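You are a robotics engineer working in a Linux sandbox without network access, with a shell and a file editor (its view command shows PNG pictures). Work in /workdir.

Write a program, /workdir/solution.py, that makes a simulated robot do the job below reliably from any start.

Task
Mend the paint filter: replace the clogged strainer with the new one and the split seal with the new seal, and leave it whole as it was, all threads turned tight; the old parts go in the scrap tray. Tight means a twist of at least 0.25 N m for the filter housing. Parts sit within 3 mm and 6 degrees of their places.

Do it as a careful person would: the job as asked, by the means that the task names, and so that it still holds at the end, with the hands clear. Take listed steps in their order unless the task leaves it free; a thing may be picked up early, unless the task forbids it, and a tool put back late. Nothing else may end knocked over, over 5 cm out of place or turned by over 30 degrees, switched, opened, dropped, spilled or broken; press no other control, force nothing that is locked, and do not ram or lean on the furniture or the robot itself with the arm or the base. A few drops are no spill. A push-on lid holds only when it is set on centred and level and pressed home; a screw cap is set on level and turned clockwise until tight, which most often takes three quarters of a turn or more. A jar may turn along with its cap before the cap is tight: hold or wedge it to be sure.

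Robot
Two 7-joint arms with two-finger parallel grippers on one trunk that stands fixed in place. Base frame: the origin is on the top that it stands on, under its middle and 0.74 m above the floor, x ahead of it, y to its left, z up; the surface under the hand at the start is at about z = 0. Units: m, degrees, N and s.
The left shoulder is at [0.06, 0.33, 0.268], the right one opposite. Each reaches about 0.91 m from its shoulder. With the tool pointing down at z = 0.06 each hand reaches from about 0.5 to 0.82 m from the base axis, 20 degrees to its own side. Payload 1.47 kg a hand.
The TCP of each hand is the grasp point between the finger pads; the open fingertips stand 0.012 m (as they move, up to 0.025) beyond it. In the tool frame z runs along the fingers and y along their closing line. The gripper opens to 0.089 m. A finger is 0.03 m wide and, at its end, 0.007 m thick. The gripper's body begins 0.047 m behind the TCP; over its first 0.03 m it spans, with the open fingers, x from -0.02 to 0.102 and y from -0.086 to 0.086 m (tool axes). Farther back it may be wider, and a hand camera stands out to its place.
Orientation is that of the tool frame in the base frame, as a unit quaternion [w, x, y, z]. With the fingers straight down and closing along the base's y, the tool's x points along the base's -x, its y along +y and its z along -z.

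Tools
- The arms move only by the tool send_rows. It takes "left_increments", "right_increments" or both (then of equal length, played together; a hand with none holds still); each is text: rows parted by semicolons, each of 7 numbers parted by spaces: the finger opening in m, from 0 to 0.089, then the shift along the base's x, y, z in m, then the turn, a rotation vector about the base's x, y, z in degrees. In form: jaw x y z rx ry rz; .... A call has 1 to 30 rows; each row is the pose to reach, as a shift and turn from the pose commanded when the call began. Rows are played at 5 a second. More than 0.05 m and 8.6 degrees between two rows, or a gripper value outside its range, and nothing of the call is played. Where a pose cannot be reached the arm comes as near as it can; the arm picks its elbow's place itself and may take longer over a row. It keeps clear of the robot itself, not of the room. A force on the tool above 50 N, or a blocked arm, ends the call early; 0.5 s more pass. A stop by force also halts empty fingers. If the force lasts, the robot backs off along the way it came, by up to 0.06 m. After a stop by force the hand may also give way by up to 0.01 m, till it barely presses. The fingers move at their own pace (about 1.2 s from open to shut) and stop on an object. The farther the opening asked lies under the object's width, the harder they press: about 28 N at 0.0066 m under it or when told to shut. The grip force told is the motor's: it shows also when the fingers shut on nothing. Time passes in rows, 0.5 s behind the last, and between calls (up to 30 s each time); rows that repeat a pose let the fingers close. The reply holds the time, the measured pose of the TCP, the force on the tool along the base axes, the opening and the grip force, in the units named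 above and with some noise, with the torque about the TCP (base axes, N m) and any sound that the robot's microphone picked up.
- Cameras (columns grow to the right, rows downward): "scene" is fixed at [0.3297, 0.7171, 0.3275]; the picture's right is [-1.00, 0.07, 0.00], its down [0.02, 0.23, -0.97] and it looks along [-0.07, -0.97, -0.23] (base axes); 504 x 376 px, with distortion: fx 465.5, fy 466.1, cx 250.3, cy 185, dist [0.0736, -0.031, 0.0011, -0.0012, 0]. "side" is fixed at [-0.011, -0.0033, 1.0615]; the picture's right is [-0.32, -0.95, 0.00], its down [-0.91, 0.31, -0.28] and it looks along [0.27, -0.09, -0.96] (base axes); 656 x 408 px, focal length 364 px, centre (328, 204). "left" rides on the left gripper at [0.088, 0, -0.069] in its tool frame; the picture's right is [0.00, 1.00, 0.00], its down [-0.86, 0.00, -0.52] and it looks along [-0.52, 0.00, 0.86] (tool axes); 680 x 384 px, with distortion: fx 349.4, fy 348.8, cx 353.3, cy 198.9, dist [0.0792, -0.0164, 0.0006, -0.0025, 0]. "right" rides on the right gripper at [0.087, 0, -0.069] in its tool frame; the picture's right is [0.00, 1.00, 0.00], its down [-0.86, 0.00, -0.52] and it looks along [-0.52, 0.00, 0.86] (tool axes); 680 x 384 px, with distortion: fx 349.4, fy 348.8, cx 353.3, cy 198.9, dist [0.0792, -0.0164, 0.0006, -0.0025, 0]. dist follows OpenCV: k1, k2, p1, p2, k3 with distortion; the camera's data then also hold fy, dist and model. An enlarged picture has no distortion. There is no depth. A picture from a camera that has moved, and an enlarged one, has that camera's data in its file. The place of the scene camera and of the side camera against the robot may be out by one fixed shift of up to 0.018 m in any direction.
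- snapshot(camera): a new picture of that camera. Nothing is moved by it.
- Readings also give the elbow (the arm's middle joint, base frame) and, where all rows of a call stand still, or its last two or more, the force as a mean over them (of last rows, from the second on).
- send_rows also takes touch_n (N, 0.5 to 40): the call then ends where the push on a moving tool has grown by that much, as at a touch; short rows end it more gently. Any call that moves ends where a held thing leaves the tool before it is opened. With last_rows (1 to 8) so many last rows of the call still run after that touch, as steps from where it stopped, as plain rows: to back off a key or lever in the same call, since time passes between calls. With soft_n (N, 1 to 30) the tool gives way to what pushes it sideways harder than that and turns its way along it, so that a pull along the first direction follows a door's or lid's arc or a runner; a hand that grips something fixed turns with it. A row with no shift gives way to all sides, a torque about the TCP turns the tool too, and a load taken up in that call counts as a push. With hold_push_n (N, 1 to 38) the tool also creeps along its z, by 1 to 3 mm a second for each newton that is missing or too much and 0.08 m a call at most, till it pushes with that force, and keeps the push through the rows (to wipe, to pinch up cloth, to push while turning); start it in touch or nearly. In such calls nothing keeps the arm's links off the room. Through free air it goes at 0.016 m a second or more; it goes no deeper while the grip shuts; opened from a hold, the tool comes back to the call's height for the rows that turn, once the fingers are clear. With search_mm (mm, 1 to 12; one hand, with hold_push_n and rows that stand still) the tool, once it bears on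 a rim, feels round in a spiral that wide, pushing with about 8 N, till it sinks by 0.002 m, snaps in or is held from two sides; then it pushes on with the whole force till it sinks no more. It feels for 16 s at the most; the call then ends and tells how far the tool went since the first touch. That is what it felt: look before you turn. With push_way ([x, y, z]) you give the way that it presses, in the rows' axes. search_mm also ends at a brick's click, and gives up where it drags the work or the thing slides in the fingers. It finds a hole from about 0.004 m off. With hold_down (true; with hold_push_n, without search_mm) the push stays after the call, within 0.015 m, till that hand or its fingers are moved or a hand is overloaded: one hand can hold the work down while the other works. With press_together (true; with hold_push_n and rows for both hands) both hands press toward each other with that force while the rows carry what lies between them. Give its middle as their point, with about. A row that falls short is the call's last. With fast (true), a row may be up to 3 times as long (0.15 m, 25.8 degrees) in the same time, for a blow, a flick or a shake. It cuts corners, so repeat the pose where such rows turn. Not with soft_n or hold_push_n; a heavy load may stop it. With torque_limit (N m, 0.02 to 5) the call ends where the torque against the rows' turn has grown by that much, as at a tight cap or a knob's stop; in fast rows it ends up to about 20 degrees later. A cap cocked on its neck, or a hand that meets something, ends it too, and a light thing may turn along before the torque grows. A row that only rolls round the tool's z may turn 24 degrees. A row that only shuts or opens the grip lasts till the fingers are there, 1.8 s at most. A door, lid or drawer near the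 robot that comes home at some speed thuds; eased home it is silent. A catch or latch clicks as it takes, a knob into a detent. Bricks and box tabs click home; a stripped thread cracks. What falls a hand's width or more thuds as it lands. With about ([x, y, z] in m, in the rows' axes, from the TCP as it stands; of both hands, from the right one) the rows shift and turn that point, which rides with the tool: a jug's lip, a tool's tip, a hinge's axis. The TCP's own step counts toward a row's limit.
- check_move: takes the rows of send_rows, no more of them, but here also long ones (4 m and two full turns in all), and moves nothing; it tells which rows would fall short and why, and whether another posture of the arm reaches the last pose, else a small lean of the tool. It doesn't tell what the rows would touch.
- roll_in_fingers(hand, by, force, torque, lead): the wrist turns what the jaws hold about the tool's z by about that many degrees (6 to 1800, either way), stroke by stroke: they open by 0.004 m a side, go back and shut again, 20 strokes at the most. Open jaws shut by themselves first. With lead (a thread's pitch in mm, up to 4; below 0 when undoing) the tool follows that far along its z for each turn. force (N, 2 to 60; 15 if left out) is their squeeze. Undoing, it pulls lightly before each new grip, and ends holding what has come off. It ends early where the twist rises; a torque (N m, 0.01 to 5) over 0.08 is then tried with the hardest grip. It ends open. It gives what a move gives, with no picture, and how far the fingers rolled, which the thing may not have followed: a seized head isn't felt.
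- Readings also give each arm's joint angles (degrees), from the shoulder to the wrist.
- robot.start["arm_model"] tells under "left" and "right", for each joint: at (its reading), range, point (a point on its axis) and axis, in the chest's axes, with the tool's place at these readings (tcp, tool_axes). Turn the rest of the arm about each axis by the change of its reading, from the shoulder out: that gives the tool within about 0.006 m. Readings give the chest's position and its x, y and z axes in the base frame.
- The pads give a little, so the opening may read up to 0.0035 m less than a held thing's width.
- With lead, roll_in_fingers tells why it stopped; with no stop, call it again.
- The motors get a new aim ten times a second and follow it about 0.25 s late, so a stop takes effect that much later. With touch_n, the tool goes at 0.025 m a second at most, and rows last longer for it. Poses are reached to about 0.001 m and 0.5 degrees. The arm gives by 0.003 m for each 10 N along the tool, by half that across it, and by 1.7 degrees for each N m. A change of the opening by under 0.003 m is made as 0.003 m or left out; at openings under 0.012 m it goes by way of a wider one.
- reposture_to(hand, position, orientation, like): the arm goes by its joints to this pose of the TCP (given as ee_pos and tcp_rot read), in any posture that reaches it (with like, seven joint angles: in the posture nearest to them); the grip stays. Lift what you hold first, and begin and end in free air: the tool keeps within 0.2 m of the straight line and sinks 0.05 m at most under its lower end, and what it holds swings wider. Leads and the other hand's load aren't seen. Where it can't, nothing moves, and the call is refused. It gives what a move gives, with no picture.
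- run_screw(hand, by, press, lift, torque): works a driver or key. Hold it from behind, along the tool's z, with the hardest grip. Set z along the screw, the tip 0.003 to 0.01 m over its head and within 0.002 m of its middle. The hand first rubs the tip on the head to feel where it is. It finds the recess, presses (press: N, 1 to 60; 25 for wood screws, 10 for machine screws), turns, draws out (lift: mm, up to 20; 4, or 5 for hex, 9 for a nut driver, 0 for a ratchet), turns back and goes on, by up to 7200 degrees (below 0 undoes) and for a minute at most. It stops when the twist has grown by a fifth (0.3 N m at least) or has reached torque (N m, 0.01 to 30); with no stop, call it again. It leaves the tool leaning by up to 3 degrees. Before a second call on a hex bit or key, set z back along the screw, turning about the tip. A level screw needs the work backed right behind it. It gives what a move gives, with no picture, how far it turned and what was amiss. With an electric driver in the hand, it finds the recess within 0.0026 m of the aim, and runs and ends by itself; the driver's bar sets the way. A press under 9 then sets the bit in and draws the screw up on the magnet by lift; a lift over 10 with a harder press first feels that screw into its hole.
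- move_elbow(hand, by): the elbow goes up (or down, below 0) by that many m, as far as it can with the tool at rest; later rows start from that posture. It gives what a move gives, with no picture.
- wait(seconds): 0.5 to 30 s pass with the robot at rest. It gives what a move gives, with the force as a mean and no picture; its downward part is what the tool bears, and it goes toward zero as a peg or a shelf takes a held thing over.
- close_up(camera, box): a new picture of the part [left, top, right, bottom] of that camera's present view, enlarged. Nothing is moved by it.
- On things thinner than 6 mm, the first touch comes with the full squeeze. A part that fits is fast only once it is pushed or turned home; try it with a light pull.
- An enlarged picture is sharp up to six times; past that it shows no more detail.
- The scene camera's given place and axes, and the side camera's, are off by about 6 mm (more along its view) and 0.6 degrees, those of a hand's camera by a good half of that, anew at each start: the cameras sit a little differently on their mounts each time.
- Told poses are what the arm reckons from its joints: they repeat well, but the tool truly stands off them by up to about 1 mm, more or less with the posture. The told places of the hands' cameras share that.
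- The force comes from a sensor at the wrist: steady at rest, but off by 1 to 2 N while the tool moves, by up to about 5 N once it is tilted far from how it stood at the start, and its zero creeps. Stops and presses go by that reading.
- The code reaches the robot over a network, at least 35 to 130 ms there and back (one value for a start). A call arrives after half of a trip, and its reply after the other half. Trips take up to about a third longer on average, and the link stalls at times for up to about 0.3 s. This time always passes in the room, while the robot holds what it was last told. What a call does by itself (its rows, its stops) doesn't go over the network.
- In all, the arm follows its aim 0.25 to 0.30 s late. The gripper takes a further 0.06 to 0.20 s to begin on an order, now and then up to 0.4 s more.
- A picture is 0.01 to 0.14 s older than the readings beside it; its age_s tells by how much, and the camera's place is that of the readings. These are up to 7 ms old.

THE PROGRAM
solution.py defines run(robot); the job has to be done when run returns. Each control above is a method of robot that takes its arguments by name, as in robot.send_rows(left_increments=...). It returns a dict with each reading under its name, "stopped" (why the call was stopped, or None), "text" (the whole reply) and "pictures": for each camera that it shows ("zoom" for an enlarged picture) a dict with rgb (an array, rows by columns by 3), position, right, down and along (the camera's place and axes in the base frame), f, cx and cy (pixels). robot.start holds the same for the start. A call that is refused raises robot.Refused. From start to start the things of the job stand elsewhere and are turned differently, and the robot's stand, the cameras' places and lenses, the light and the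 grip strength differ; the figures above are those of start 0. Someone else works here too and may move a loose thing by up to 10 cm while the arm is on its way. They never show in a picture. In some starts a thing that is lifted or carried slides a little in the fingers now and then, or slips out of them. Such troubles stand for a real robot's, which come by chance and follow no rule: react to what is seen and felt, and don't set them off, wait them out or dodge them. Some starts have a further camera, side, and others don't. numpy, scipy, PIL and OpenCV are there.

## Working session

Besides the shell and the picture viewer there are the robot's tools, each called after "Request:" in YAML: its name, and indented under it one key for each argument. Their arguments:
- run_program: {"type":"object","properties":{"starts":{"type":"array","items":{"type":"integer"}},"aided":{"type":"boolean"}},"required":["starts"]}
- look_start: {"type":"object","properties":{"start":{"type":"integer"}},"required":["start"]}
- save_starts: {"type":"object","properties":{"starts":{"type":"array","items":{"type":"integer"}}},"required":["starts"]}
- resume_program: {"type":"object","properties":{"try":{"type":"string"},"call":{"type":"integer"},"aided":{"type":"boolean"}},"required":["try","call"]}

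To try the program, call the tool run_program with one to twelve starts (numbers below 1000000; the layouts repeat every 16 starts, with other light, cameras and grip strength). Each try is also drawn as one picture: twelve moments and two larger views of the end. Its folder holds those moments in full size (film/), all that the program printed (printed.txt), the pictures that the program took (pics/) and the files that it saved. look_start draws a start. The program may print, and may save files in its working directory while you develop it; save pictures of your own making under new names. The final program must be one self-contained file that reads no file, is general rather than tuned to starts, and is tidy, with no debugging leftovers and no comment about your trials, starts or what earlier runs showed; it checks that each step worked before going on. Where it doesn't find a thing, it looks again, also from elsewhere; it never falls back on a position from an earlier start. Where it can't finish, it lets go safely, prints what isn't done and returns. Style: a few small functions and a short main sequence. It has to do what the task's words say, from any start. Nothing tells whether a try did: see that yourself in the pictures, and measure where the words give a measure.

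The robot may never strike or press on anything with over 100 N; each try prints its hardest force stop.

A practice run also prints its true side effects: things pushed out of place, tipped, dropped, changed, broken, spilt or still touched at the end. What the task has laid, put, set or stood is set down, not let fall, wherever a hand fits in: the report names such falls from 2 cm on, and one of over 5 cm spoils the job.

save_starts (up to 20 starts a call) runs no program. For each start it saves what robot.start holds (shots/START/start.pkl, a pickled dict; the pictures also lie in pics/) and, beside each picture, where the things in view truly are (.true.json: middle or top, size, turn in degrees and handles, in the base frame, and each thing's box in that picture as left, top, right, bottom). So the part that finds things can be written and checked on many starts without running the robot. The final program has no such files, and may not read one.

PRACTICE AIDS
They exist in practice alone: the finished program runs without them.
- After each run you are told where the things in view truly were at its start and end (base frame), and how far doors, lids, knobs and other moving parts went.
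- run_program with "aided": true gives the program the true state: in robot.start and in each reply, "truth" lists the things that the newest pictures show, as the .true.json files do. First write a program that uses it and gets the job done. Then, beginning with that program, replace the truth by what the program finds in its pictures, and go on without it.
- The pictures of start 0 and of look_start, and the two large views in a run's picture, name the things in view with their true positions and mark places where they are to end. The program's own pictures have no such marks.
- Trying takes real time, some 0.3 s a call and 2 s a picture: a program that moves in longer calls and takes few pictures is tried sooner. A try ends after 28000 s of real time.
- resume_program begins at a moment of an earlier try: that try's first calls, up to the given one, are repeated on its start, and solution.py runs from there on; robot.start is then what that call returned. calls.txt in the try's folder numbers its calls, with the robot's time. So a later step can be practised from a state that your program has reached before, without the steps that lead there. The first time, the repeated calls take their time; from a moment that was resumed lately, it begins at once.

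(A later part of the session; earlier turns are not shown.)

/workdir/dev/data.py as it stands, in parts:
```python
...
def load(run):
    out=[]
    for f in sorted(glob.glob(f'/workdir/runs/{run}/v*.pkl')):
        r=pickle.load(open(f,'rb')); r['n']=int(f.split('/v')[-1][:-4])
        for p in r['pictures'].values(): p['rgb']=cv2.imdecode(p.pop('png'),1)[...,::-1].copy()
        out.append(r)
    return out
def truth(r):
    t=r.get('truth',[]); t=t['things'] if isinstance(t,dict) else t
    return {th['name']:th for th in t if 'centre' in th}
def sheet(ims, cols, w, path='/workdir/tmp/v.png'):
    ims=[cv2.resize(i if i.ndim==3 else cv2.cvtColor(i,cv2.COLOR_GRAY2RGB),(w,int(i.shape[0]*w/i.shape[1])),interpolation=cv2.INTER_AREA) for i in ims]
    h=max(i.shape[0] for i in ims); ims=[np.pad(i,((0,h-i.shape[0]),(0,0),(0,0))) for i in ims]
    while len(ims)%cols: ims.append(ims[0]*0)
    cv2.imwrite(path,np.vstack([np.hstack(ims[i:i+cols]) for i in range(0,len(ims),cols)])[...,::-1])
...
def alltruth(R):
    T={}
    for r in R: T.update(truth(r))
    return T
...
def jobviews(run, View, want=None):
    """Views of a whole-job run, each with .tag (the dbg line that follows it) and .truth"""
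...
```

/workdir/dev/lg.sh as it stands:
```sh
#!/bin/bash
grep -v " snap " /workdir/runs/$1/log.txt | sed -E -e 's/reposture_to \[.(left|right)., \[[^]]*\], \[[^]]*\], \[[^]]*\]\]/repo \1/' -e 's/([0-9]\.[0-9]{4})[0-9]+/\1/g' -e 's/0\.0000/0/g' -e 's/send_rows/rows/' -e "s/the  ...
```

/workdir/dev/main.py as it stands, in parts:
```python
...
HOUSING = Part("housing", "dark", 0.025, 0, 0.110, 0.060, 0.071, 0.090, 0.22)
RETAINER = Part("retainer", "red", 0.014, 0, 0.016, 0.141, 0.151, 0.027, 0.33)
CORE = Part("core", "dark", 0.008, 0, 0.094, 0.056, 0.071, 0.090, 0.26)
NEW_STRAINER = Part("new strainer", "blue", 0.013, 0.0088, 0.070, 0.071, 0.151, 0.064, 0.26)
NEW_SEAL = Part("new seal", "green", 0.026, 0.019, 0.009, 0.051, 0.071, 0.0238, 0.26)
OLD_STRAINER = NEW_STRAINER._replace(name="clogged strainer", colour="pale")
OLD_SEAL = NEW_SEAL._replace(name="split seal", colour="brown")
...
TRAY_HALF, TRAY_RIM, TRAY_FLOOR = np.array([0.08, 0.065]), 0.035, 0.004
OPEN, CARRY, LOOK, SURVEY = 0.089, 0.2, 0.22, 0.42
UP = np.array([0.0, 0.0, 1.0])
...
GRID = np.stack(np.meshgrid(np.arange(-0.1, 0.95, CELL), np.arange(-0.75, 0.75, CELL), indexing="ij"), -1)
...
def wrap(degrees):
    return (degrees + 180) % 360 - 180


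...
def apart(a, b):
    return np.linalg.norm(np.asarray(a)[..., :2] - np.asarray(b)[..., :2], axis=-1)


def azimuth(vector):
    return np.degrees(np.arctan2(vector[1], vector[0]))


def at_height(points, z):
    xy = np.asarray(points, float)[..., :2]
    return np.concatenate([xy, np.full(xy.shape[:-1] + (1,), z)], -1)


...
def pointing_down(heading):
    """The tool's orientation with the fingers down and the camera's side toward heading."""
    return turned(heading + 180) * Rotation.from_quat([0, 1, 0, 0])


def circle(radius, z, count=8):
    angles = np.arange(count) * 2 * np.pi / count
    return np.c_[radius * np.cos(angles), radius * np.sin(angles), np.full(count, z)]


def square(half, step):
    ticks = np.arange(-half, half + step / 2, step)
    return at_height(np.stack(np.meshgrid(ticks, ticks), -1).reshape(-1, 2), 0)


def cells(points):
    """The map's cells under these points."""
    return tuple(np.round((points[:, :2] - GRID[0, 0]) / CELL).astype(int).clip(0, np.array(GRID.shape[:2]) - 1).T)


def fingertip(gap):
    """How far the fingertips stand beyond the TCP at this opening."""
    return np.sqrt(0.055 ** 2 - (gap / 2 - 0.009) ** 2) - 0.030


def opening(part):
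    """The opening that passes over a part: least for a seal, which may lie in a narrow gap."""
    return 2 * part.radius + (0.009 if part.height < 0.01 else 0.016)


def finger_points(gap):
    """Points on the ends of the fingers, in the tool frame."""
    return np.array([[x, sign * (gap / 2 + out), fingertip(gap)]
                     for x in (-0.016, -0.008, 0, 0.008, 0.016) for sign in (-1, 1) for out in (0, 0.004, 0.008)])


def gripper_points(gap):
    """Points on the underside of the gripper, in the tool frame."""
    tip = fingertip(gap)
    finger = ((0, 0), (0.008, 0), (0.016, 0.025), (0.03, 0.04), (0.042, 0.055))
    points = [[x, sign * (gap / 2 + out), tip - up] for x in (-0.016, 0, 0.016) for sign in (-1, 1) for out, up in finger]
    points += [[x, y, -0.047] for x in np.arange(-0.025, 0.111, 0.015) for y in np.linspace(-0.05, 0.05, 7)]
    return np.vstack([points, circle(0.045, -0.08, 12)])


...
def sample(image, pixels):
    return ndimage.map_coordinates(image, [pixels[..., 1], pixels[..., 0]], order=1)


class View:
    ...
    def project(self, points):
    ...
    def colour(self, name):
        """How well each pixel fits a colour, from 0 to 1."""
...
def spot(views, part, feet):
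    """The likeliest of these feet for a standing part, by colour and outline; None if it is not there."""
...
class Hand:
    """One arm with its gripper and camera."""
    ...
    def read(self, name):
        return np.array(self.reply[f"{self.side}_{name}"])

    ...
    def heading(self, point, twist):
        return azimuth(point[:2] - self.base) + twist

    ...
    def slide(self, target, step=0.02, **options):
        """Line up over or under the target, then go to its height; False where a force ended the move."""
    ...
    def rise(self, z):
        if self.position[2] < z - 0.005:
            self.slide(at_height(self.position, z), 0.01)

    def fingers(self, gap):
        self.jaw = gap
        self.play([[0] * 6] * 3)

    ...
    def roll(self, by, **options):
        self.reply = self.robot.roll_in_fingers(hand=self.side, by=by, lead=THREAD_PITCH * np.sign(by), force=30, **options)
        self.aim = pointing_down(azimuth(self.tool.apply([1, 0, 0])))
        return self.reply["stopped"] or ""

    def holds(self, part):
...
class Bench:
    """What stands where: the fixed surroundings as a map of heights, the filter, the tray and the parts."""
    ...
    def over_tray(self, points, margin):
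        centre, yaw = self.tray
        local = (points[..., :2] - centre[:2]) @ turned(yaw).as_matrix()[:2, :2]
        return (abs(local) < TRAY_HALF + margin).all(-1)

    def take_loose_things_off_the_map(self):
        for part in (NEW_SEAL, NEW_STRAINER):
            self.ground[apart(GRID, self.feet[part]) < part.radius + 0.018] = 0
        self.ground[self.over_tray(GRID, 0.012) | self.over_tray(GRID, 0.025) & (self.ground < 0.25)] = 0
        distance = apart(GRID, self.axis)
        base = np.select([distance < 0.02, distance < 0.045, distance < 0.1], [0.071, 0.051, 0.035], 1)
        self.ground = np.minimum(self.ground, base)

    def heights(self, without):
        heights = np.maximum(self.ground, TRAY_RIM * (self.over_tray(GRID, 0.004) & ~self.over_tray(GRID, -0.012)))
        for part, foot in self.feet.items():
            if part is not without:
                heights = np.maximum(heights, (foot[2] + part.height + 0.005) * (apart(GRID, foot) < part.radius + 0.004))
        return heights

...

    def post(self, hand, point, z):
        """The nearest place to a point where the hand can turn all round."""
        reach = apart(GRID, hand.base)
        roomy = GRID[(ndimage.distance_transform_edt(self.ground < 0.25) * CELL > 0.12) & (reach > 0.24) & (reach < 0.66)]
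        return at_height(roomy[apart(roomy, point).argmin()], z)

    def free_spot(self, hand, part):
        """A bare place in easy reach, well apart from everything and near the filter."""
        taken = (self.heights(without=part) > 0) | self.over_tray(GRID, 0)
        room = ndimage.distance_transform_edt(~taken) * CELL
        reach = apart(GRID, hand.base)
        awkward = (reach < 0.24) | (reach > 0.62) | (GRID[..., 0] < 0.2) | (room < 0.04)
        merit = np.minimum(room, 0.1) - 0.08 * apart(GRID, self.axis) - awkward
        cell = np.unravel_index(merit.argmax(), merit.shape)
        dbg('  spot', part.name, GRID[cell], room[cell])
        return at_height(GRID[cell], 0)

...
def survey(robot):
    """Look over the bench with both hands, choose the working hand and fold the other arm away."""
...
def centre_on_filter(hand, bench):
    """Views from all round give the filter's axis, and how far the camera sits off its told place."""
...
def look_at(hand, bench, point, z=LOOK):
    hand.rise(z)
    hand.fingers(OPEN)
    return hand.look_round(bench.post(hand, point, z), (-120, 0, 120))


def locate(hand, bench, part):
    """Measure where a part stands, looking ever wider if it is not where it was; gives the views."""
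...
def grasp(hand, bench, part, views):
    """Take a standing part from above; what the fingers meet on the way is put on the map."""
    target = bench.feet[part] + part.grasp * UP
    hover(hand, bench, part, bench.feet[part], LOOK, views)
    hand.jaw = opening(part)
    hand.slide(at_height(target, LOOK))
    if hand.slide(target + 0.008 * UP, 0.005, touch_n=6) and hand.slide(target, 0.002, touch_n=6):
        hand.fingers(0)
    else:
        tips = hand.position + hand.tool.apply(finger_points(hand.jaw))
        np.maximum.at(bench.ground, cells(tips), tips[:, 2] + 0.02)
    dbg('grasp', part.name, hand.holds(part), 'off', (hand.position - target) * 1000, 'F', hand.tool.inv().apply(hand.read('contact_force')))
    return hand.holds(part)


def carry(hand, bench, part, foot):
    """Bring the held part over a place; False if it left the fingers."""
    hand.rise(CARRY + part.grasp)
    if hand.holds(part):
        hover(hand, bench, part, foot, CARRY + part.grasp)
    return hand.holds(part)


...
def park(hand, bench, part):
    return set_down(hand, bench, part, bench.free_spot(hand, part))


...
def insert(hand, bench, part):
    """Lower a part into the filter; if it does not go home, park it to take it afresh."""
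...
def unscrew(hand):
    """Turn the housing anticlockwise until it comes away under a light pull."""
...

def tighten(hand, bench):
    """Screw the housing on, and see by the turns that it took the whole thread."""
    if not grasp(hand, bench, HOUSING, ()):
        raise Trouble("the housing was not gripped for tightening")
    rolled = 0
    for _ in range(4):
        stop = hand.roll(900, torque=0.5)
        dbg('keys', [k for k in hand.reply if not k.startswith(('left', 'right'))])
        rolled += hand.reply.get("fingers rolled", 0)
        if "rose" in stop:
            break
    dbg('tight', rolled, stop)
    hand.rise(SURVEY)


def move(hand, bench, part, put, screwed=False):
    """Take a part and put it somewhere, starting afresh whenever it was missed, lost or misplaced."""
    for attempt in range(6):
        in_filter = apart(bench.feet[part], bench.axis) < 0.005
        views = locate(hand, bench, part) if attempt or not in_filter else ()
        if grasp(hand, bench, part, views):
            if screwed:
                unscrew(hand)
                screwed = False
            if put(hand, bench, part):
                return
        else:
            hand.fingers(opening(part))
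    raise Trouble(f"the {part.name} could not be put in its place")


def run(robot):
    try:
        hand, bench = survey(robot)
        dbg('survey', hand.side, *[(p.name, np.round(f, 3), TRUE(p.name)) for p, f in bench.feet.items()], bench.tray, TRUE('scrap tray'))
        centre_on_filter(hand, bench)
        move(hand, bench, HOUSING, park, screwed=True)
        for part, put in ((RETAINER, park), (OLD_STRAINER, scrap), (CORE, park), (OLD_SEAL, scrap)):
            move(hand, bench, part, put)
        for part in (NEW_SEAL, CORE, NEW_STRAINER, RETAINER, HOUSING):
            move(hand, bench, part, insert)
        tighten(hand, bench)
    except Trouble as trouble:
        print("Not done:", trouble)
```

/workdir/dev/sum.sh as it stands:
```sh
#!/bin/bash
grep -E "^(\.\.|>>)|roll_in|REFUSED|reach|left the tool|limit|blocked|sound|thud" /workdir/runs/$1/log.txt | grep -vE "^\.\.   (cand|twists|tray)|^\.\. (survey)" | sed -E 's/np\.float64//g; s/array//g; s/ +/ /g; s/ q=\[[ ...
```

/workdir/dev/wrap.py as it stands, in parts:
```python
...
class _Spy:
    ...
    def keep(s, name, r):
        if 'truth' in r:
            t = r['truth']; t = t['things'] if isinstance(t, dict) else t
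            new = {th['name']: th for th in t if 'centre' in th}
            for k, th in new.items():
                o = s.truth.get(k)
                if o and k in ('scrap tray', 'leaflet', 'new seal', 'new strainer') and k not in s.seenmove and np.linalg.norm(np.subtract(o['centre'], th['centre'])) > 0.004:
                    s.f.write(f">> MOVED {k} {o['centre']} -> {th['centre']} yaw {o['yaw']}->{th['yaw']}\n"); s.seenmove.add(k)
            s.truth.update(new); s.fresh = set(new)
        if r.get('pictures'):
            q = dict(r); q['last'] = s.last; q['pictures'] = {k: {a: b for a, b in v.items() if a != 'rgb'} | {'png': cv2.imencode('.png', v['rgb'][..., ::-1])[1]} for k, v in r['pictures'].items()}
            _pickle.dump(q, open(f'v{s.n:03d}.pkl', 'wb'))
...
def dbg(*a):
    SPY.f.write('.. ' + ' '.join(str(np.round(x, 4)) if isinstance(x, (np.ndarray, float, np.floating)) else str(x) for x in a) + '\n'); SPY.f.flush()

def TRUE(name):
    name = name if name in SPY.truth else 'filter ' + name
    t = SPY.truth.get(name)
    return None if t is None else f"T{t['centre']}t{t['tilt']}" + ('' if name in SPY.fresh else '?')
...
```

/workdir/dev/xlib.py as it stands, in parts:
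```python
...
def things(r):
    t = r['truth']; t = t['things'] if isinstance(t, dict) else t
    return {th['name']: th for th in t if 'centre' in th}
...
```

```bash
cd /workdir; dev/sum.sh 016_start14 200 | tail -48; dev/lg.sh 016_start14 | tail -12 | cut -c1-330; dev/sum.sh 016_start2 200 | grep -A6 "grasp new seal"
```

```text
.. tray (([ 0.183, -0.042, 0. ]), 0) T[0.18, -0.04, 0.018]t0
.. grasp core True off [ 0.55 0.35 -0.4 ] F [-0.0474 0.0854 -0.4006]
.. spot core [ 0.375 -0.055] 0.1012
.. touch core -0.4
.. let go core True [ 0.3748 -0.0553 0. ]
.. grasp split seal True off [-0.65 -0.05 0.2 ] F [ 0.0979 -0.004 -0.5004]
.. touch split seal 0.3
.. let go split seal True [ 0.2168 -0.0421 0. ]
.. tray (([ 0.183, -0.042, 0. ]), 0) T[0.18, -0.04, 0.018]t0
.. locate new seal guess [0.5568 0.1442 0. ] [0.5574 0.1444 0. ] 3 T[0.556, 0.144, 0.005]t0
.. grasp new seal False off [ 0.5 -0.1 29.8] F [ 0.2224 -0.0295 -0.3996]
.. locate new seal guess [0.5574 0.1444 0. ] [0.5574 0.1444 0. ] 3 T[0.556, 0.144, 0.005]t0
.. grasp new seal False off [ 0.3 -0.2 32. ] F [ 0.0919 0.8495 -1.3038]
.. locate new seal guess [0.5574 0.1444 0. ] [0.5574 0.1442 0. ] 3 T[0.556, 0.144, 0.005]t0
.. grasp new seal False off [-0. 0.2 32.1] F [-0.2402 0.4453 -1.4014]
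.. locate new seal guess [0.5574 0.1442 0. ] [0.5576 0.1442 0. ] 3 T[0.556, 0.144, 0.005]t0
.. grasp new seal False off [ 1. -1.3 31.6] F [-0.0628 0.8492 -1.6047]
.. locate new seal guess [0.5576 0.1442 0. ] [0.5576 0.1442 0. ] 3 T[0.556, 0.144, 0.005]t0
.. grasp new seal False off [ 1. 0.8 31.3] F [-0.3519 0.7979 -2.209 ]
.. locate new seal guess [0.5576 0.1442 0. ] [0.5576 0.1442 0. ] 3 T[0.556, 0.144, 0.005]t0
.. grasp new seal True off [-0.1 0.1 -0.3] F [-0.1004 -0.0992 0.1004]
>> MOVED new seal [0.556, 0.145, 0.005] -> [0.556, 0.145, 0.205] yaw -56.0->-56.0
.. touch new seal -0.5
.. let go new seal True [0.5206 0.0508 0.051 ]
.. locate core guess [ 0.3748 -0.0553 0. ] [ 0.3742 -0.0551 0. ] 3 T[0.374, -0.056, 0.048]t0
.. grasp core True off [ 0.7 -0.1 0.1] F [0.0141 0.1407 0.0004]
.. touch core -0.1
.. let go core True [0.5206 0.0508 0.056 ]
.. locate new strainer guess [ 0.3364 -0.1762 0. ] [ 0.3354 -0.1752 0. ] 3 T[0.335, -0.177, 0.035]t0
.. grasp new strainer True off [-0.1 0.1 -0.1] F [ 0.002 0.1 -0.0006]
>> MOVED new strainer [0.335, -0.175, 0.035] -> [0.335, -0.175, 0.236] yaw -99.0->-105.0
.. touch new strainer -0.2
.. let go new strainer True [0.5206 0.0508 0.071 ]
.. locate retainer guess [ 0.4802 -0.1152 0. ] [ 0.481 -0.114 0. ] 3 T[0.481, -0.115, 0.011]t0
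.. grasp retainer True off [0.7 0.3 0.4] F [-0.011 0.3165 -0.2995]
.. touch retainer 0.6
.. let go retainer True [0.5206 0.0508 0.141 ]
.. locate housing guess [0.3547 0.0754 0. ] [0.3567 0.0758 0. ] 3 T[0.356, 0.075, 0.057]t0
.. grasp housing True off [ 0.3 -0.4 0.4] F [-0.2801 -0.4159 -0.4986]
.. touch housing 0.3
.. let go housing True [0.5206 0.0508 0.06 ]
.. grasp housing True off [-0.45 -0.05 0.1 ] F [ 0.2791 -0.1087 -0.3005]
#339 t=900.1 roll_in_fingers ['left', 900, (1.5), 30, 0.5] p=[0.5197, 0.0501, 0.1464] F=[0.1, -0.2, 0.1] Tz=0.02 gap=0.0744 g=0.1 fingers rolled: 900.0 | strokes: 6
.. keys ['stopped', 'text', 'clock', 'chest position', 'chest axes', 'fingers rolled', 'strokes', 'truth', 'pictures']
#340 t=927.2 roll_in_fingers ['left', 900, (1.5), 30, 0.5] p=[0.5194, 0.0501, 0.1455] F=[-0.2, -0.2, 0.0] Tz=0.02 gap=0.074 g=0.0 fingers rolled: 188.0 | strokes: 4 | stopped: the twist at the wrist r
.. keys ['stopped', 'text', 'clock', 'chest position', 'chest axes', 'fingers rolled', 'strokes', 'truth', 'pictures']
.. tight 1088.0 the twist at the wrist rose to the torque asked for
#341 t=929.3 send_rows ['0.00000 0.00000 0.00000 0.27450 -0.66433 0.07490 0.00134 /29'] p=[0.5185, 0.0548, 0.1826] F=[-2.0, 0.8, 0.7] Tz=-0.09 gap=0.0497 g=27.7 stopped in row 8 (left hand): the force
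#334 t=827.9 repo left p=[0.5208, 0.0513, 0.2196] F=[-0.1, -0.2, -0.1] Tz=0.01 gap=0.0664 g=0.0 q=[32, 14, -1, 101, 0, 65, -80] 
#335 t=828.9 rows ['0.0660 -0.0002 -0.0005 0.0004 -0.0945 -0.0647 0.1186 /2'] p=[0.52, 0.0498, 0.2208] F=[-0.1, -0.1, 0.0] Tz=0.01 gap=0.0664 g=0.0 q=[32, 14, -1, 101, 0, 65, -80] 
#336 t=832.3 rows ['0.0660 0.0005 0.0009 -0.0628 -0.0945 -0.0647 0.1186 /14', 6] p=[0.521, 0.051, 0.1575] F=[-0.1, -0.3, 0.1] Tz=0.02 gap=0.0664 g=0.1 q=[32, 17, 0, 107, 0, 56, -80] 
#337 t=833.9 rows ['0.0660 -0.0004 -0.0002 -0.0075 0.3484 0.0995 -0.4537 /5', 6] p=[0.52, 0.0507, 0.15] F=[0.0, -0.2, 0.1] Tz=0.02 gap=0.0664 g=0.1 q=[32, 18, 0, 108, 0, 55, -80] 
#338 t=835.8 rows ['0 0 0 0 0 0 0 /3'] p=[0.5201, 0.0507, 0.1501] F=[0.0, -0.3, 0.3] Tz=0.01 gap=0.0497 g=27.1 q=[32, 18, 0, 108, 0, 55, -80] 
.. grasp housing True off [-0.45 -0.05  0.1 ] F [ 0.2791 -0.1087 -0.3005]
#339 t=900.1 roll_in_fingers ['left', 900, np.float64(1.5), 30, 0.5] p=[0.5197, 0.0501, 0.1464] F=[0.1, -0.2, 0.1] Tz=0.02 gap=0.0744 g=0.1 q=[15, 18, 18, 109, -8, 54, -75] fingers rolled: 900.0 | strokes: 6
.. keys ['stopped', 'text', 'clock', 'chest position', 'chest axes', 'fingers rolled', 'strokes', 'truth', 'pictures']
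#340 t=927.2 roll_in_fingers ['left', 900, np.float64(1.5), 30, 0.5] p=[0.5194, 0.0501, 0.1455] F=[-0.2, -0.2, 0.0] Tz=0.02 gap=0.074 g=0.0 q=[17, 19, 16, 108, -7, 55, -39] fingers rolled: 188.0 | strokes: 4 | the twist at the wrist rose to the torque asked for
.. keys ['stopped', 'text', 'clock', 'chest position', 'chest axes', 'fingers rolled', 'strokes', 'truth', 'pictures']
.. tight 1088.0 the twist at the wrist rose to the torque asked for
#341 t=929.3 rows ['0 0 0 0.2745 -0.6643 0.0749 0.0013 /29'] p=[0.5185, 0.0548, 0.1826] F=[-2.0, 0.8, 0.7] Tz=-0.09 gap=0.0497 g=27.7 q=[17, 16, 16, 105, -5, 61, -40] stopped in row 8 (left hand): the force on the tool passed its limit at 50 N (the readings are from after the stop); the commanded pose is now the measured one
.. grasp new seal True off [-0.2 -0.4 -0.4] F [-0.2042 0.4667 0.4006]
>> MOVED new seal [0.456, 0.297, 0.005] -> [0.456, 0.297, 0.205] yaw 96.0->96.0
.. touch new seal -0.2
.. let go new seal True [0.3744 0.0912 0.051 ]
.. locate core guess [0.1998 0.13 0. ] [0.2006 0.129 0. ] 3 T[0.2, 0.13, 0.048]t0
.. grasp core True off [0.1 0.1 0.1] F [-8.233e-01 2.285e-01 -5.000e-04]
.. touch core 0.0
```

```bash
cd /workdir; grep "twists new seal" runs/016_start14/log.txt; dev/lg.sh 016_start14 | grep -B2 "grasp new seal" | grep -E "TOUCH|rows" | cut -c1-200;  cat > /tmp/j.py <<'E'
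import sys,time; sys.path.insert(0,'/workdir/dev')
from data import *
import main; from main import *
main.dbg=lambda *a:None
V=jobviews('016_start14',View,'locate new seal')[:3]
ims=[]
c=np.array([0.5574,0.1443,0])
for z in (0.005,0.026):
  for v in V:
    u,w=np.meshgrid(np.arange(0.08,-0.08,-0.0004),np.arange(0.08,-0.08,-0.0004))
    P=c+np.dstack([w,u,0*u+z]); m=v.project(P).astype(np.float32)
    im=cv2.remap(v.rgb,m[...,0],m[...,1],cv2.INTER_CUBIC); cv2.circle(im,(200,200),65,(255,255,0),1); ims.append(im)
sheet(ims,3,400)
E
python3 /tmp/j.py
```

```text
..   twists new seal [(-140, 0.418), (-130, 0.432), (-110, 0.476)]
..   twists new seal [(-130, 0.579), (-120, 0.587), (-30, 0.607)]
..   twists new seal [(-30, 0.608), (-120, 0.658), (-40, 0.674)]
..   twists new seal [(-120, 0.662), (-110, 0.723), (-50, 0.783)]
..   twists new seal [(-110, 0.737), (-50, 0.78), (-100, 0.797)]
..   twists new seal [(-160, 0.811), (-50, 0.814), (-40, 0.815)]
..   twists new seal [(-150, 0.031), (30, 0.033), (-40, 0.034)]
#151 t=426.9 rows ['0.0610 -0.0008 -0.0003 -0.1386 0.1128 0.0194 0.0855 /28', 6] p=[0.5568, 0.1442, 0.0809] F=[0.1, 0.4, 0.2] Tz=0.01 gap=0.0608 g=0.1 q=[19, 22, 2, 113, -1, 45, -139] 
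#152 t=429.0 rows ['0.0610 0.0006 0.0002 -0.0491 -0.3194 -0.1713 -0.1598 /11', 6] p=[0.5579, 0.1443, 0.0536] F=[-0.2, -0.1, 0.4] Tz=0.01 gap=0.0608 g=0.1 q=[18, 25, 2, 114, -1, 40, -139] stopped in ro
#168 t=462.1 rows ['0.0610 0.0004 -0.0001 -0.1383 0.0816 0.1400 0.1028 /28', 6] p=[0.5573, 0.1446, 0.0814] F=[0.3, 0.2, 0.0] Tz=0.01 gap=0.0608 g=0.0 q=[18, 23, 3, 113, -2, 45, -129] 
#169 t=464.2 rows ['0.0610 0.0001 -0.0002 -0.0496 -0.1632 -0.2801 -0.2589 /11', 6] p=[0.5577, 0.1442, 0.0558] F=[-0.5, 0.7, 1.3] Tz=0.01 gap=0.0608 g=0.1 q=[17, 25, 3, 114, -2, 40, -129] stopped in ro
#185 t=495.1 rows ['0.0610 -0.0003 -0.0001 -0.1388 0.0488 0.1036 -0.0683 /28', 6] p=[0.5574, 0.1439, 0.0813] F=[0.2, 0.3, 0.2] Tz=0.01 gap=0.0608 g=0.1 q=[21, 22, 0, 113, 0, 44, -30] 
#186 t=497.2 rows ['0.0610 0 0.0003 -0.0495 0 -0 0.4439 /11', 6] p=[0.5574, 0.1444, 0.0559] F=[-0.5, -0.1, 1.4] Tz=0.0 gap=0.0608 g=0.1 q=[21, 25, 0, 114, 0, 41, -30] stopped in row 8 (left hand): TOU
#202 t=531.4 rows ['0.0610 0 -0.0004 -0.1380 0.0387 -0.1078 -0.0988 /28', 6] p=[0.5576, 0.1438, 0.0816] F=[-0.2, 0.2, 0.0] Tz=0.01 gap=0.0608 g=0.0 q=[19, 22, 1, 113, 0, 44, -120] 
#203 t=533.6 rows ['0.0610 0 0.0004 -0.0498 0.0387 -0.1078 -0.0988 /11', 6] p=[0.5586, 0.1429, 0.0554] F=[-0.5, 0.7, 1.6] Tz=0.02 gap=0.0608 g=0.1 q=[19, 25, 2, 114, -1, 40, -119] stopped in row 8 (le
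#219 t=566.0 rows ['0.0610 -0.0003 -0.0008 -0.1388 -0.1040 -0.0480 -0.0175 /28', 6] p=[0.5568, 0.1436, 0.0809] F=[0.2, -0.1, -0.2] Tz=0.02 gap=0.0608 g=0.1 q=[20, 22, 0, 113, 0, 44, -110] 
#220 t=568.2 rows ['0.0610 0.0008 0.0006 -0.0491 -0.0560 -0.1520 -0.0175 /11', 6] p=[0.5586, 0.145, 0.0551] F=[-0.4, 0.8, 2.2] Tz=0.01 gap=0.0612 g=0.0 q=[20, 25, 0, 114, 0, 40, -110] stopped in row 8
#238 t=606.0 rows ['0.0610 0.0003 0.0001 -0.0085 0.1150 0.1141 -0.0168 /6', 6] p=[0.5575, 0.1443, 0.023] F=[-0.2, 0.0, -0.2] Tz=0.01 gap=0.0608 g=0.1 q=[20, 29, 0, 114, 0, 36, -160] 
#239 t=607.6 rows ['0 0 0 0 0 0 0 /3'] p=[0.5575, 0.1443, 0.0235] F=[0.1, -0.1, -0.1] Tz=0.02 gap=0.0516 g=27.0 q=[20, 29, 0, 114, 0, 36, -160] 
```

View /workdir/tmp/v.png

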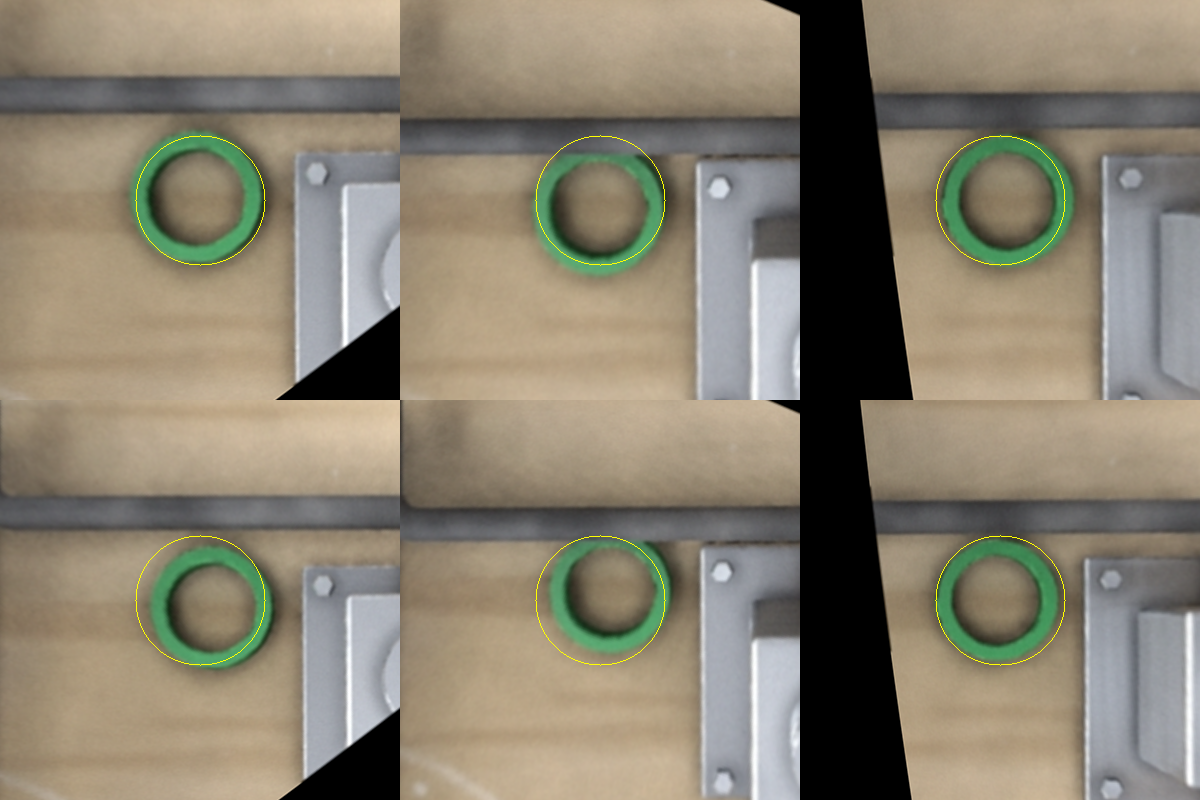

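```bash
cd /workdir; cat > /tmp/k.py <<'E'
import sys,time,types; sys.path.insert(0,'/workdir/dev')
from data import *
import main; from main import *
main.dbg=lambda *a:None
np.set_printoptions(linewidth=250,suppress=True)
for run in ('016_start14','015_start6','015_start8','015_start9'):
    V=jobviews(run,View,'locate new seal')[:3]
    S=jobviews(run,View,'survey'); b=Bench(S); b.take_loose_things_off_the_map()
    R=load(run)[0]; hand=Hand(types.SimpleNamespace(start=R),'left')
    part=NEW_SEAL; foot=spot(V,part,b.feet[part]+square(0.02,0.004)); del b.feet[HOUSING]
    heights = b.heights(without=part)
    maps = [ndimage.maximum_filter(heights * scale, size) for size, scale in ((1, 1), (5, 1.15), (9, 1.3))]
    woods=[v.colour('wood') for v in V]
    A=[];B=[];tw=list(range(-160,161,10))
    for twist in tw:
        tcp, tool = foot + part.grasp * UP, pointing_down(hand.heading(foot, twist))
        points = tcp + tool.apply(gripper_points(opening(part)))
        A.append(np.dot([np.clip(g[cells(points)] - points[:, 2], 0, 0.03).sum() for g in maps],[1,.2,.05]))
        gap=opening(part)
        P=np.array([[x*w, sign*(gap/2+out), fingertip(gap)-up] for up,w in ((0.002,0.015),(0.015,0.02),(0.03,0.022)) for x in np.linspace(-1,1,7) for sign in(-1,1) for out in (0,0.004,0.008)])
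        P=tcp+tool.apply(P)
        B.append(1-np.max([sample(w,v.project(P)) for v,w in zip(V,woods)],0).mean())
    print(run,round(hand.heading(foot,0))); print(' '.join(f'{t:4d}' for t in tw)); print(' '.join(f'{a*100:4.0f}' for a in A)); print(' '.join(f'{a*100:4.0f}' for a in B))
E
python3 /tmp/k.py
```

```text
016_start14 -20
-160 -150 -140 -130 -120 -110 -100  -90  -80  -70  -60  -50  -40  -30  -20  -10    0   10   20   30   40   50   60   70   80   90  100  110  120  130  140  150  160
  46   32   23   19   20   17   19   21   22   20   26   22   29   29   41   50   56   48   51   41   55   61   69   81   94  106  111  104  110   89   86   75   69
   1    5    8   11   10    9   11   16   20   22   21   16   12   10    9   11    9    5    1    5    8   11   10    9   11   16   20   22   21   16   12   10    9
015_start6 -79
-160 -150 -140 -130 -120 -110 -100  -90  -80  -70  -60  -50  -40  -30  -20  -10    0   10   20   30   40   50   60   70   80   90  100  110  120  130  140  150  160
  13   13   11   13   10   12   19   30   49   59   71   77   78   78   67   50   32   22   17   16   15   19   15   15   14   14   16   14   19   22   23   30   26
  35   27   21   14    7    4    3    7   11   17   25   33   42   48   51   53   51   43   35   27   21   14    7    4    3    7   11   17   25   33   42   48   51
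015_start8 -39
-160 -150 -140 -130 -120 -110 -100  -90  -80  -70  -60  -50  -40  -30  -20  -10    0   10   20   30   40   50   60   70   80   90  100  110  120  130  140  150  160
  31   26   30   33   33   39   55   60   66   65   52   58   51   71   80   88   98  109  111   98   95   86   76   71   56   54   54   54   41   38   35   34   33
   0    0    0    0    0    0    0    0    0    0    0    0    0    0    0    0    0    0    0    0    0    0    0    0    0    0    0    0    0    0    0    0    0
015_start9 -31
-160 -150 -140 -130 -120 -110 -100  -90  -80  -70  -60  -50  -40  -30  -20  -10    0   10   20   30   40   50   60   70   80   90  100  110  120  130  140  150  160
   9    8   14   13   19   12   11    9    8    9   11   11   11   10   12   12   12   11   13   11   15   14   21   22   24   26   28   32   30   28   20   14    9
   0    0    1    0    0    0    0    0    0    0    0    0    0    0    0    0    0    0    0    0    1    0    0    0    0    0    0    0    0    0    0    0    0
```

```bash
cd /workdir; python3 - <<'E'
s=open('dev/main.py').read()
def rep(a,b):
    global s
    assert s.count(a)==1,(s.count(a),a)
    s=s.replace(a,b)
def between(a,b,new):
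    global s
    i=s.index(a); j=s.index(b,i); s=s[:i]+new+s[j:]
between('def finger_points','def gripper_points','''def finger_points(gap):
    """Points in the ends of the fingers, in the tool frame."""
    return np.array([[x, sign * (gap / 2 + out), fingertip(gap) - up]
                     for up, half in ((0.002, 0.015), (0.015, 0.02), (0.03, 0.022)) for x in np.linspace(-half, half, 7)
                     for sign in (-1, 1) for out in (0, 0.004, 0.008)])


''')
between('    def heights(self','    def post(','''    def things(self, without):
        """A map of the heights of the tray and the parts."""
        heights = TRAY_RIM * (self.over_tray(GRID, 0.004) & ~self.over_tray(GRID, -0.012))
        for part, foot in self.feet.items():
            if part is not without:
                heights = np.maximum(heights, (foot[2] + part.height + 0.005) * (apart(GRID, foot) < part.radius + 0.004))
        return heights

    def twists(self, hand, part, foot, views):
        """The wrist's twists for handling a part here, those first that keep the gripper clearest."""
        maps = [(weight * share, ndimage.maximum_filter(heights * scale, size))
                for heights, weight in ((self.ground, 1), (self.things(without=part), 5))
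                for size, scale, share in ((1, 1, 1), (5, 1.15, 0.2), (9, 1.3, 0.05))]
        woods = [(view, view.colour("wood")) for view in views if part.grasp < 0.04]
        costs = {}
        for twist in range(-160, 161, 10):
            tcp, tool = foot + part.grasp * UP, pointing_down(hand.heading(foot, twist))
            body, tips = (tcp + tool.apply(points(opening(part))) for points in (gripper_points, finger_points))
            costs[twist] = sum(weight * np.clip(heights[cells(body)] - body[:, 2], 0, 0.03).sum() for weight, heights in maps)
            costs[twist] += 1e-5 * abs(twist - hand.twist)
            if woods:
                costs[twist] += 10 * (1 - np.max([sample(wood, view.project(tips)) for view, wood in woods], 0).mean())
        order = sorted(costs, key=costs.get)
        dbg('  twists', part.name, [(t, round(float(costs[t]), 3)) for t in order[:3]])
        return order

''')
rep("taken = (self.heights(without=part) > 0) |","taken = (self.ground + self.things(without=part) > 0) |")
rep('''        self.aim = pointing_down(azimuth(self.tool.apply([1, 0, 0])))
''','''        self.aim = pointing_down(azimuth(self.tool.apply([1, 0, 0])))
        self.jaw = 0 if self.read("grip_force") > 5 else OPEN
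''')
rep('''        tips = hand.position + hand.tool.apply(finger_points(hand.jaw))
        np.maximum.at(bench.ground, cells(tips), tips[:, 2] + 0.02)
''','''        tips = hand.position + hand.tool.apply(finger_points(hand.jaw))
        np.maximum.at(bench.ground, cells(tips), tips[:, 2].min() + 0.02)
''')
between('def tighten','def move','''def screw_on(hand, bench, part):
    """Set the housing on and tighten it; it has to take its whole thread before the twist rises."""
    if not (insert(hand, bench, part) and grasp(hand, bench, part, ())):
        return False
    rolled, tight = 0, False
    while not tight and rolled < 2500 and hand.jaw is not None:
        tight = "rose" in hand.roll(900, torque=0.5)
        rolled += max(hand.reply["fingers rolled"], 100)
    dbg('tight', rolled, tight)
    if tight and rolled > 800:
        hand.rise(SURVEY)
        return True
    unscrew(hand)
    park(hand, bench, part)
    return False


''')
rep(' and hand.jaw is not None','')
rep('''        for part in (NEW_SEAL, CORE, NEW_STRAINER, RETAINER, HOUSING):
            move(hand, bench, part, insert)
        tighten(hand, bench)
''','''        for part in (NEW_SEAL, CORE, NEW_STRAINER, RETAINER):
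            move(hand, bench, part, insert)
        move(hand, bench, HOUSING, screw_on)
''')
open('dev/main.py','w').write(s)
w=open('dev/wrap.py').read()
w=w.replace("np.linalg.norm(np.subtract(o['centre'], th['centre'])) > 0.004","np.linalg.norm(np.subtract(o['centre'], th['centre'])) > 0.004 and abs(o['centre'][2] - th['centre'][2]) < 0.01")
open('dev/wrap.py','w').write(w)
E
cat > dev/dropper.py <<'E'

# ---- data collection: let parts fall and photograph them ----
def _truepos(name):
    name = name if name in SPY.truth else 'filter ' + name
    return SPY.truth[name]
def run(robot):
    rng = np.random.default_rng(int(abs(robot.start['pictures']['left']['position'][0]) * 1e6))
    hand, bench = survey(robot)
    centre_on_filter(hand, bench)
    def fall(part):
        foot = bench.free_spot(hand, part)
        carry(hand, bench, part, foot)
        hand.slide(foot + (part.grasp + rng.uniform(0.06, 0.2)) * UP)
        hand.fingers(OPEN); hand.robot.wait(seconds=4)
        V = look_at(hand, bench, foot, SURVEY)
        dbg('fallen high', part.name, foot, TRUE(part.name))
        t = _truepos(part.name); c = np.array(t['centre'])
        look_at(hand, bench, c, LOOK)
        t = _truepos(part.name); c = np.array(t['centre'])
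        dbg('fallen low', part.name, foot, t)
        bench.feet[part] = at_height(c, 0)
        return t
    for part in (HOUSING, RETAINER, OLD_STRAINER, CORE, OLD_SEAL, NEW_STRAINER):
        if part is NEW_STRAINER: locate(hand, bench, part)
        if not grasp(hand, bench, part, ()): return
        if part is HOUSING: unscrew(hand)
        t = fall(part)
        for _ in range(2):
            if t['tilt'] > 3 or apart(bench.post(hand, bench.feet[part], 0), bench.feet[part]) > 0.02 or part is OLD_SEAL: break
            if not grasp(hand, bench, part, ()): break
            t = fall(part)
E
cat > dev/mk.sh <<'E'
#!/bin/bash
cd /workdir/dev; cat main.py $1 wrap.py > /workdir/solution.py; python3 -c "import ast;ast.parse(open('/workdir/solution.py').read())"
E
dev/mk.sh dropper.py; python3 - <<'E'
import sys; sys.path.insert(0,'/workdir/dev')
from data import *
R=load('016_start2'); T=alltruth(R)
for k in T: print(T[k])
E
```

```text
{'name': 'new seal', 'centre': [0.374, 0.092, 0.056], 'size': [0.052, 0.052, 0.009], 'yaw': 83.0, 'tilt': 0, 'foot_top_z': [0.051, 0.06]}
{'name': 'new strainer', 'centre': [0.373, 0.091, 0.106], 'size': [0.026, 0.026, 0.07], 'yaw': 3.0, 'tilt': 0, 'foot_top_z': [0.071, 0.141]}
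{'name': 'filter housing', 'centre': [0.281, 0.23, 0.057], 'size': [0.05, 0.05, 0.114], 'yaw': 10.0, 'tilt': 0, 'foot_top_z': [0.0, 0.114]}
{'name': 'split seal', 'centre': [0.526, 0.369, 0.009], 'size': [0.052, 0.052, 0.009], 'yaw': -3.0, 'tilt': 0, 'foot_top_z': [0.004, 0.013]}
{'name': 'scrap tray', 'centre': [0.551, 0.396, 0.018], 'size': [0.16, 0.13, 0.035], 'yaw': -135.0, 'tilt': 0, 'foot_top_z': [0.0, 0.035]}
{'name': 'leaflet', 'centre': [0.701, 0.088, 0.133], 'size': [0.42, 0.193, 0.265], 'yaw': -127.0, 'tilt': 0, 'foot_top_z': [0.0, 0.265]}
{'name': 'filter core', 'centre': [0.374, 0.092, 0.104], 'size': [0.016, 0.016, 0.095], 'yaw': -135.0, 'tilt': 0, 'foot_top_z': [0.056, 0.151]}
{'name': 'clogged strainer', 'centre': [0.582, 0.429, 0.039], 'size': [0.026, 0.026, 0.07], 'yaw': 23.0, 'tilt': 0, 'foot_top_z': [0.004, 0.074]}
{'name': 'filter retainer', 'centre': [0.374, 0.092, 0.152], 'size': [0.028, 0.028, 0.022], 'yaw': -165.0, 'tilt': 0, 'foot_top_z': [0.141, 0.163]}
```

Request:
run_program:
  starts: [29,31,27,24,25,17]
  aided: true

```text
start 29: the program ran to its end; ended at 581 s after 252 calls; force stops 0; side effects: pf old seal was dropped, not set down; pf old mesh was dropped, not set down; picture: runs/017_start29/film.png
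truly, at the start (base frame, m): new seal middle [0.374, 0.039, 0.005], turned -134.0 degrees; new strainer middle [0.607, -0.044, 0.035], turned -73.0 degrees; filter housing middle [0.57, 0.05, 0.117], turned 0.0 degrees; split seal middle [0.57, 0.05, 0.056], turned 0.0 degrees; scrap tray top [0.385, -0.113, 0.004], turned -24.0 degrees; scrap tray middle [0.385, -0.113, 0.018], turned -24.0 degrees; leaflet middle [0.488, 0.335, 0.133], turned -3.0 degrees
truly, at the end (base frame, m): filter core middle [0.343, 0.106, 0.008], turned 132.0 degrees; new seal middle [0.374, 0.039, 0.005], turned -134.0 degrees; new strainer middle [0.438, 0.054, 0.013], turned -3.0 degrees; filter retainer middle [0.292, 0.091, 0.014], turned -49.0 degrees; filter housing middle [0.233, 0.192, 0.025], turned 38.0 degrees; clogged strainer middle [0.164, 0.009, 0.013], turned -104.0 degrees; split seal middle [0.244, -0.254, 0.005], turned -8.0 degrees; scrap tray top [0.385, -0.113, 0.004], turned -24.0 degrees; scrap tray middle [0.385, -0.113, 0.018], turned -24.0 degrees; leaflet middle [0.488, 0.335, 0.133], turned -3.0 degrees

start 31: the program ran to its end; ended at 502 s after 237 calls; force stops 0; side effects: pf old mesh was dropped, not set down; pf old seal was dropped, not set down; picture: runs/017_start31/film.png
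truly, at the start (base frame, m): new seal middle [0.339, 0.068, 0.005], turned 24.0 degrees; new strainer middle [0.434, 0.14, 0.035], turned -127.0 degrees; filter housing middle [0.47, 0.05, 0.117], turned 0.0 degrees; split seal middle [0.47, 0.05, 0.056], turned 0.0 degrees; scrap tray top [0.176, -0.072, 0.004], turned -18.0 degrees; leaflet middle [0.358, 0.327, 0.133], turned 5.0 degrees
truly, at the end (base frame, m):

start 27: the program ran to its end; ended at 570 s after 254 calls; force stops 0; side effects: pf old mesh was dropped, not set down; pf old seal was dropped, not set down; picture: runs/017_start27/film.png
truly, at the start (base frame, m): new seal middle [0.382, 0.05, 0.005], turned 55.0 degrees; new strainer middle [0.376, -0.23, 0.035], turned 21.0 degrees; filter housing middle [0.403, -0.12, 0.117], turned -45.0 degrees; split seal middle [0.403, -0.12, 0.056], turned -45.0 degrees; scrap tray top [0.214, -0.035, 0.004], turned -59.0 degrees; leaflet middle [0.465, 0.2, 0.133], turned -50.0 degrees; scrap tray middle [0.214, -0.035, 0.018], turned -59.0 degrees
truly, at the end (base frame, m): filter core middle [0.147, -0.205, 0.008], turned -108.0 degrees; new seal middle [0.382, 0.05, 0.005], turned 55.0 degrees; new strainer middle [0.214, -0.243, 0.013], turned 145.0 degrees; filter retainer middle [0.236, 0.163, 0.011], turned -74.0 degrees; filter housing middle [0.285, -0.297, 0.025], turned 19.0 degrees; clogged strainer middle [0.328, -0.198, 0.013], turned 81.0 degrees; split seal middle [0.296, 0.095, 0.005], turned -104.0 degrees; scrap tray top [0.214, -0.035, 0.004], turned -59.0 degrees; scrap tray middle [0.214, -0.035, 0.018], turned -59.0 degrees

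start 24: the program ran to its end; ended at 647 s after 313 calls; force stops 0; side effects: pf old seal was dropped, not set down; pf old mesh was dropped, not set down; picture: runs/017_start24/film.png
truly, at the start (base frame, m): new seal middle [0.45, 0.015, 0.005], turned -160.0 degrees; new strainer middle [0.423, 0.266, 0.035], turned 136.0 degrees; filter housing middle [0.375, 0.092, 0.117], turned -135.0 degrees; split seal middle [0.375, 0.092, 0.056], turned -135.0 degrees; scrap tray top [0.541, 0.207, 0.004], turned -31.0 degrees; scrap tray middle [0.541, 0.207, 0.018], turned -31.0 degrees
truly, at the end (base frame, m): filter core middle [0.299, 0.379, 0.048], turned -81.0 degrees; new seal middle [0.45, 0.015, 0.005], turned -160.0 degrees; new strainer middle [0.353, 0.205, 0.013], turned -149.0 degrees; filter retainer middle [0.222, 0.023, 0.011], turned 68.0 degrees; filter housing middle [0.198, 0.244, 0.025], turned -61.0 degrees; clogged strainer middle [0.241, -0.138, 0.013], turned 141.0 degrees; split seal middle [0.438, 0.403, 0.005], turned -29.0 degrees; scrap tray top [0.541, 0.207, 0.004], turned -31.0 degrees; scrap tray middle [0.541, 0.207, 0.018], turned -31.0 degrees; leaflet middle [0.712, 0.062, 0.133], turned -133.0 degrees

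start 25: the program ran to its end; ended at 569 s after 268 calls; force stops 0; side effects: pf old mesh was dropped, not set down; picture: runs/017_start25/film.png
truly, at the start (base frame, m): new seal middle [0.409, 0.119, 0.005], turned -58.0 degrees; new strainer middle [0.451, 0.044, 0.035], turned -110.0 degrees; filter housing middle [0.52, 0.05, 0.117], turned 0.0 degrees; split seal middle [0.52, 0.05, 0.056], turned 0.0 degrees; scrap tray top [0.18, -0.04, 0.004], turned 0.0 degrees; leaflet middle [0.402, 0.332, 0.133], turned -3.0 degrees
truly, at the end (base frame, m): filter core middle [0.194, 0.17, 0.008], turned 36.0 degrees; new seal middle [0.409, 0.119, 0.005], turned -58.0 degrees; new strainer middle [0.209, -0.32, 0.013], turned 139.0 degrees; filter retainer middle [0.4, 0.081, 0.013], turned -6.0 degrees; filter housing middle [0.405, -0.186, 0.025], turned -47.0 degrees; clogged strainer middle [0.376, -0.128, 0.013], turned 15.0 degrees; split seal middle [0.492, -0.113, 0.005], turned -12.0 degrees; scrap tray top [0.18, -0.04, 0.004], turned 0.0 degrees; scrap tray middle [0.18, -0.04, 0.018], turned 0.0 degrees

start 17: the program ran to its end; ended at 677 s after 301 calls; force stops 0; side effects: pf mesh on the floor; pf old mesh was dropped, not set down; picture: runs/017_start17/film.png
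truly, at the start (base frame, m): new seal middle [0.585, -0.059, 0.005], turned 26.0 degrees; new strainer middle [0.349, 0.003, 0.035], turned -29.0 degrees; filter housing middle [0.57, 0.05, 0.117], turned 0.0 degrees; split seal middle [0.57, 0.05, 0.056], turned 0.0 degrees; scrap tray top [0.23, -0.04, 0.004], turned 0.0 degrees
truly, at the end (base frame, m): filter core middle [0.379, -0.199, 0.048], turned -34.0 degrees; new seal middle [0.585, -0.059, 0.005], turned 26.0 degrees; new strainer middle [0.501, 0.455, -0.727], turned -20.0 degrees; filter retainer middle [0.453, 0.223, 0.014], turned -46.0 degrees; filter housing middle [0.491, -0.136, 0.025], turned 48.0 degrees; clogged strainer middle [0.201, 0.133, 0.013], turned -93.0 degrees; split seal middle [0.519, 0.314, 0.005], turned -36.0 degrees; scrap tray top [0.23, -0.04, 0.004], turned 0.0 degrees; leaflet middle [0.721, 0.195, 0.235], turned -36.0 degrees
```

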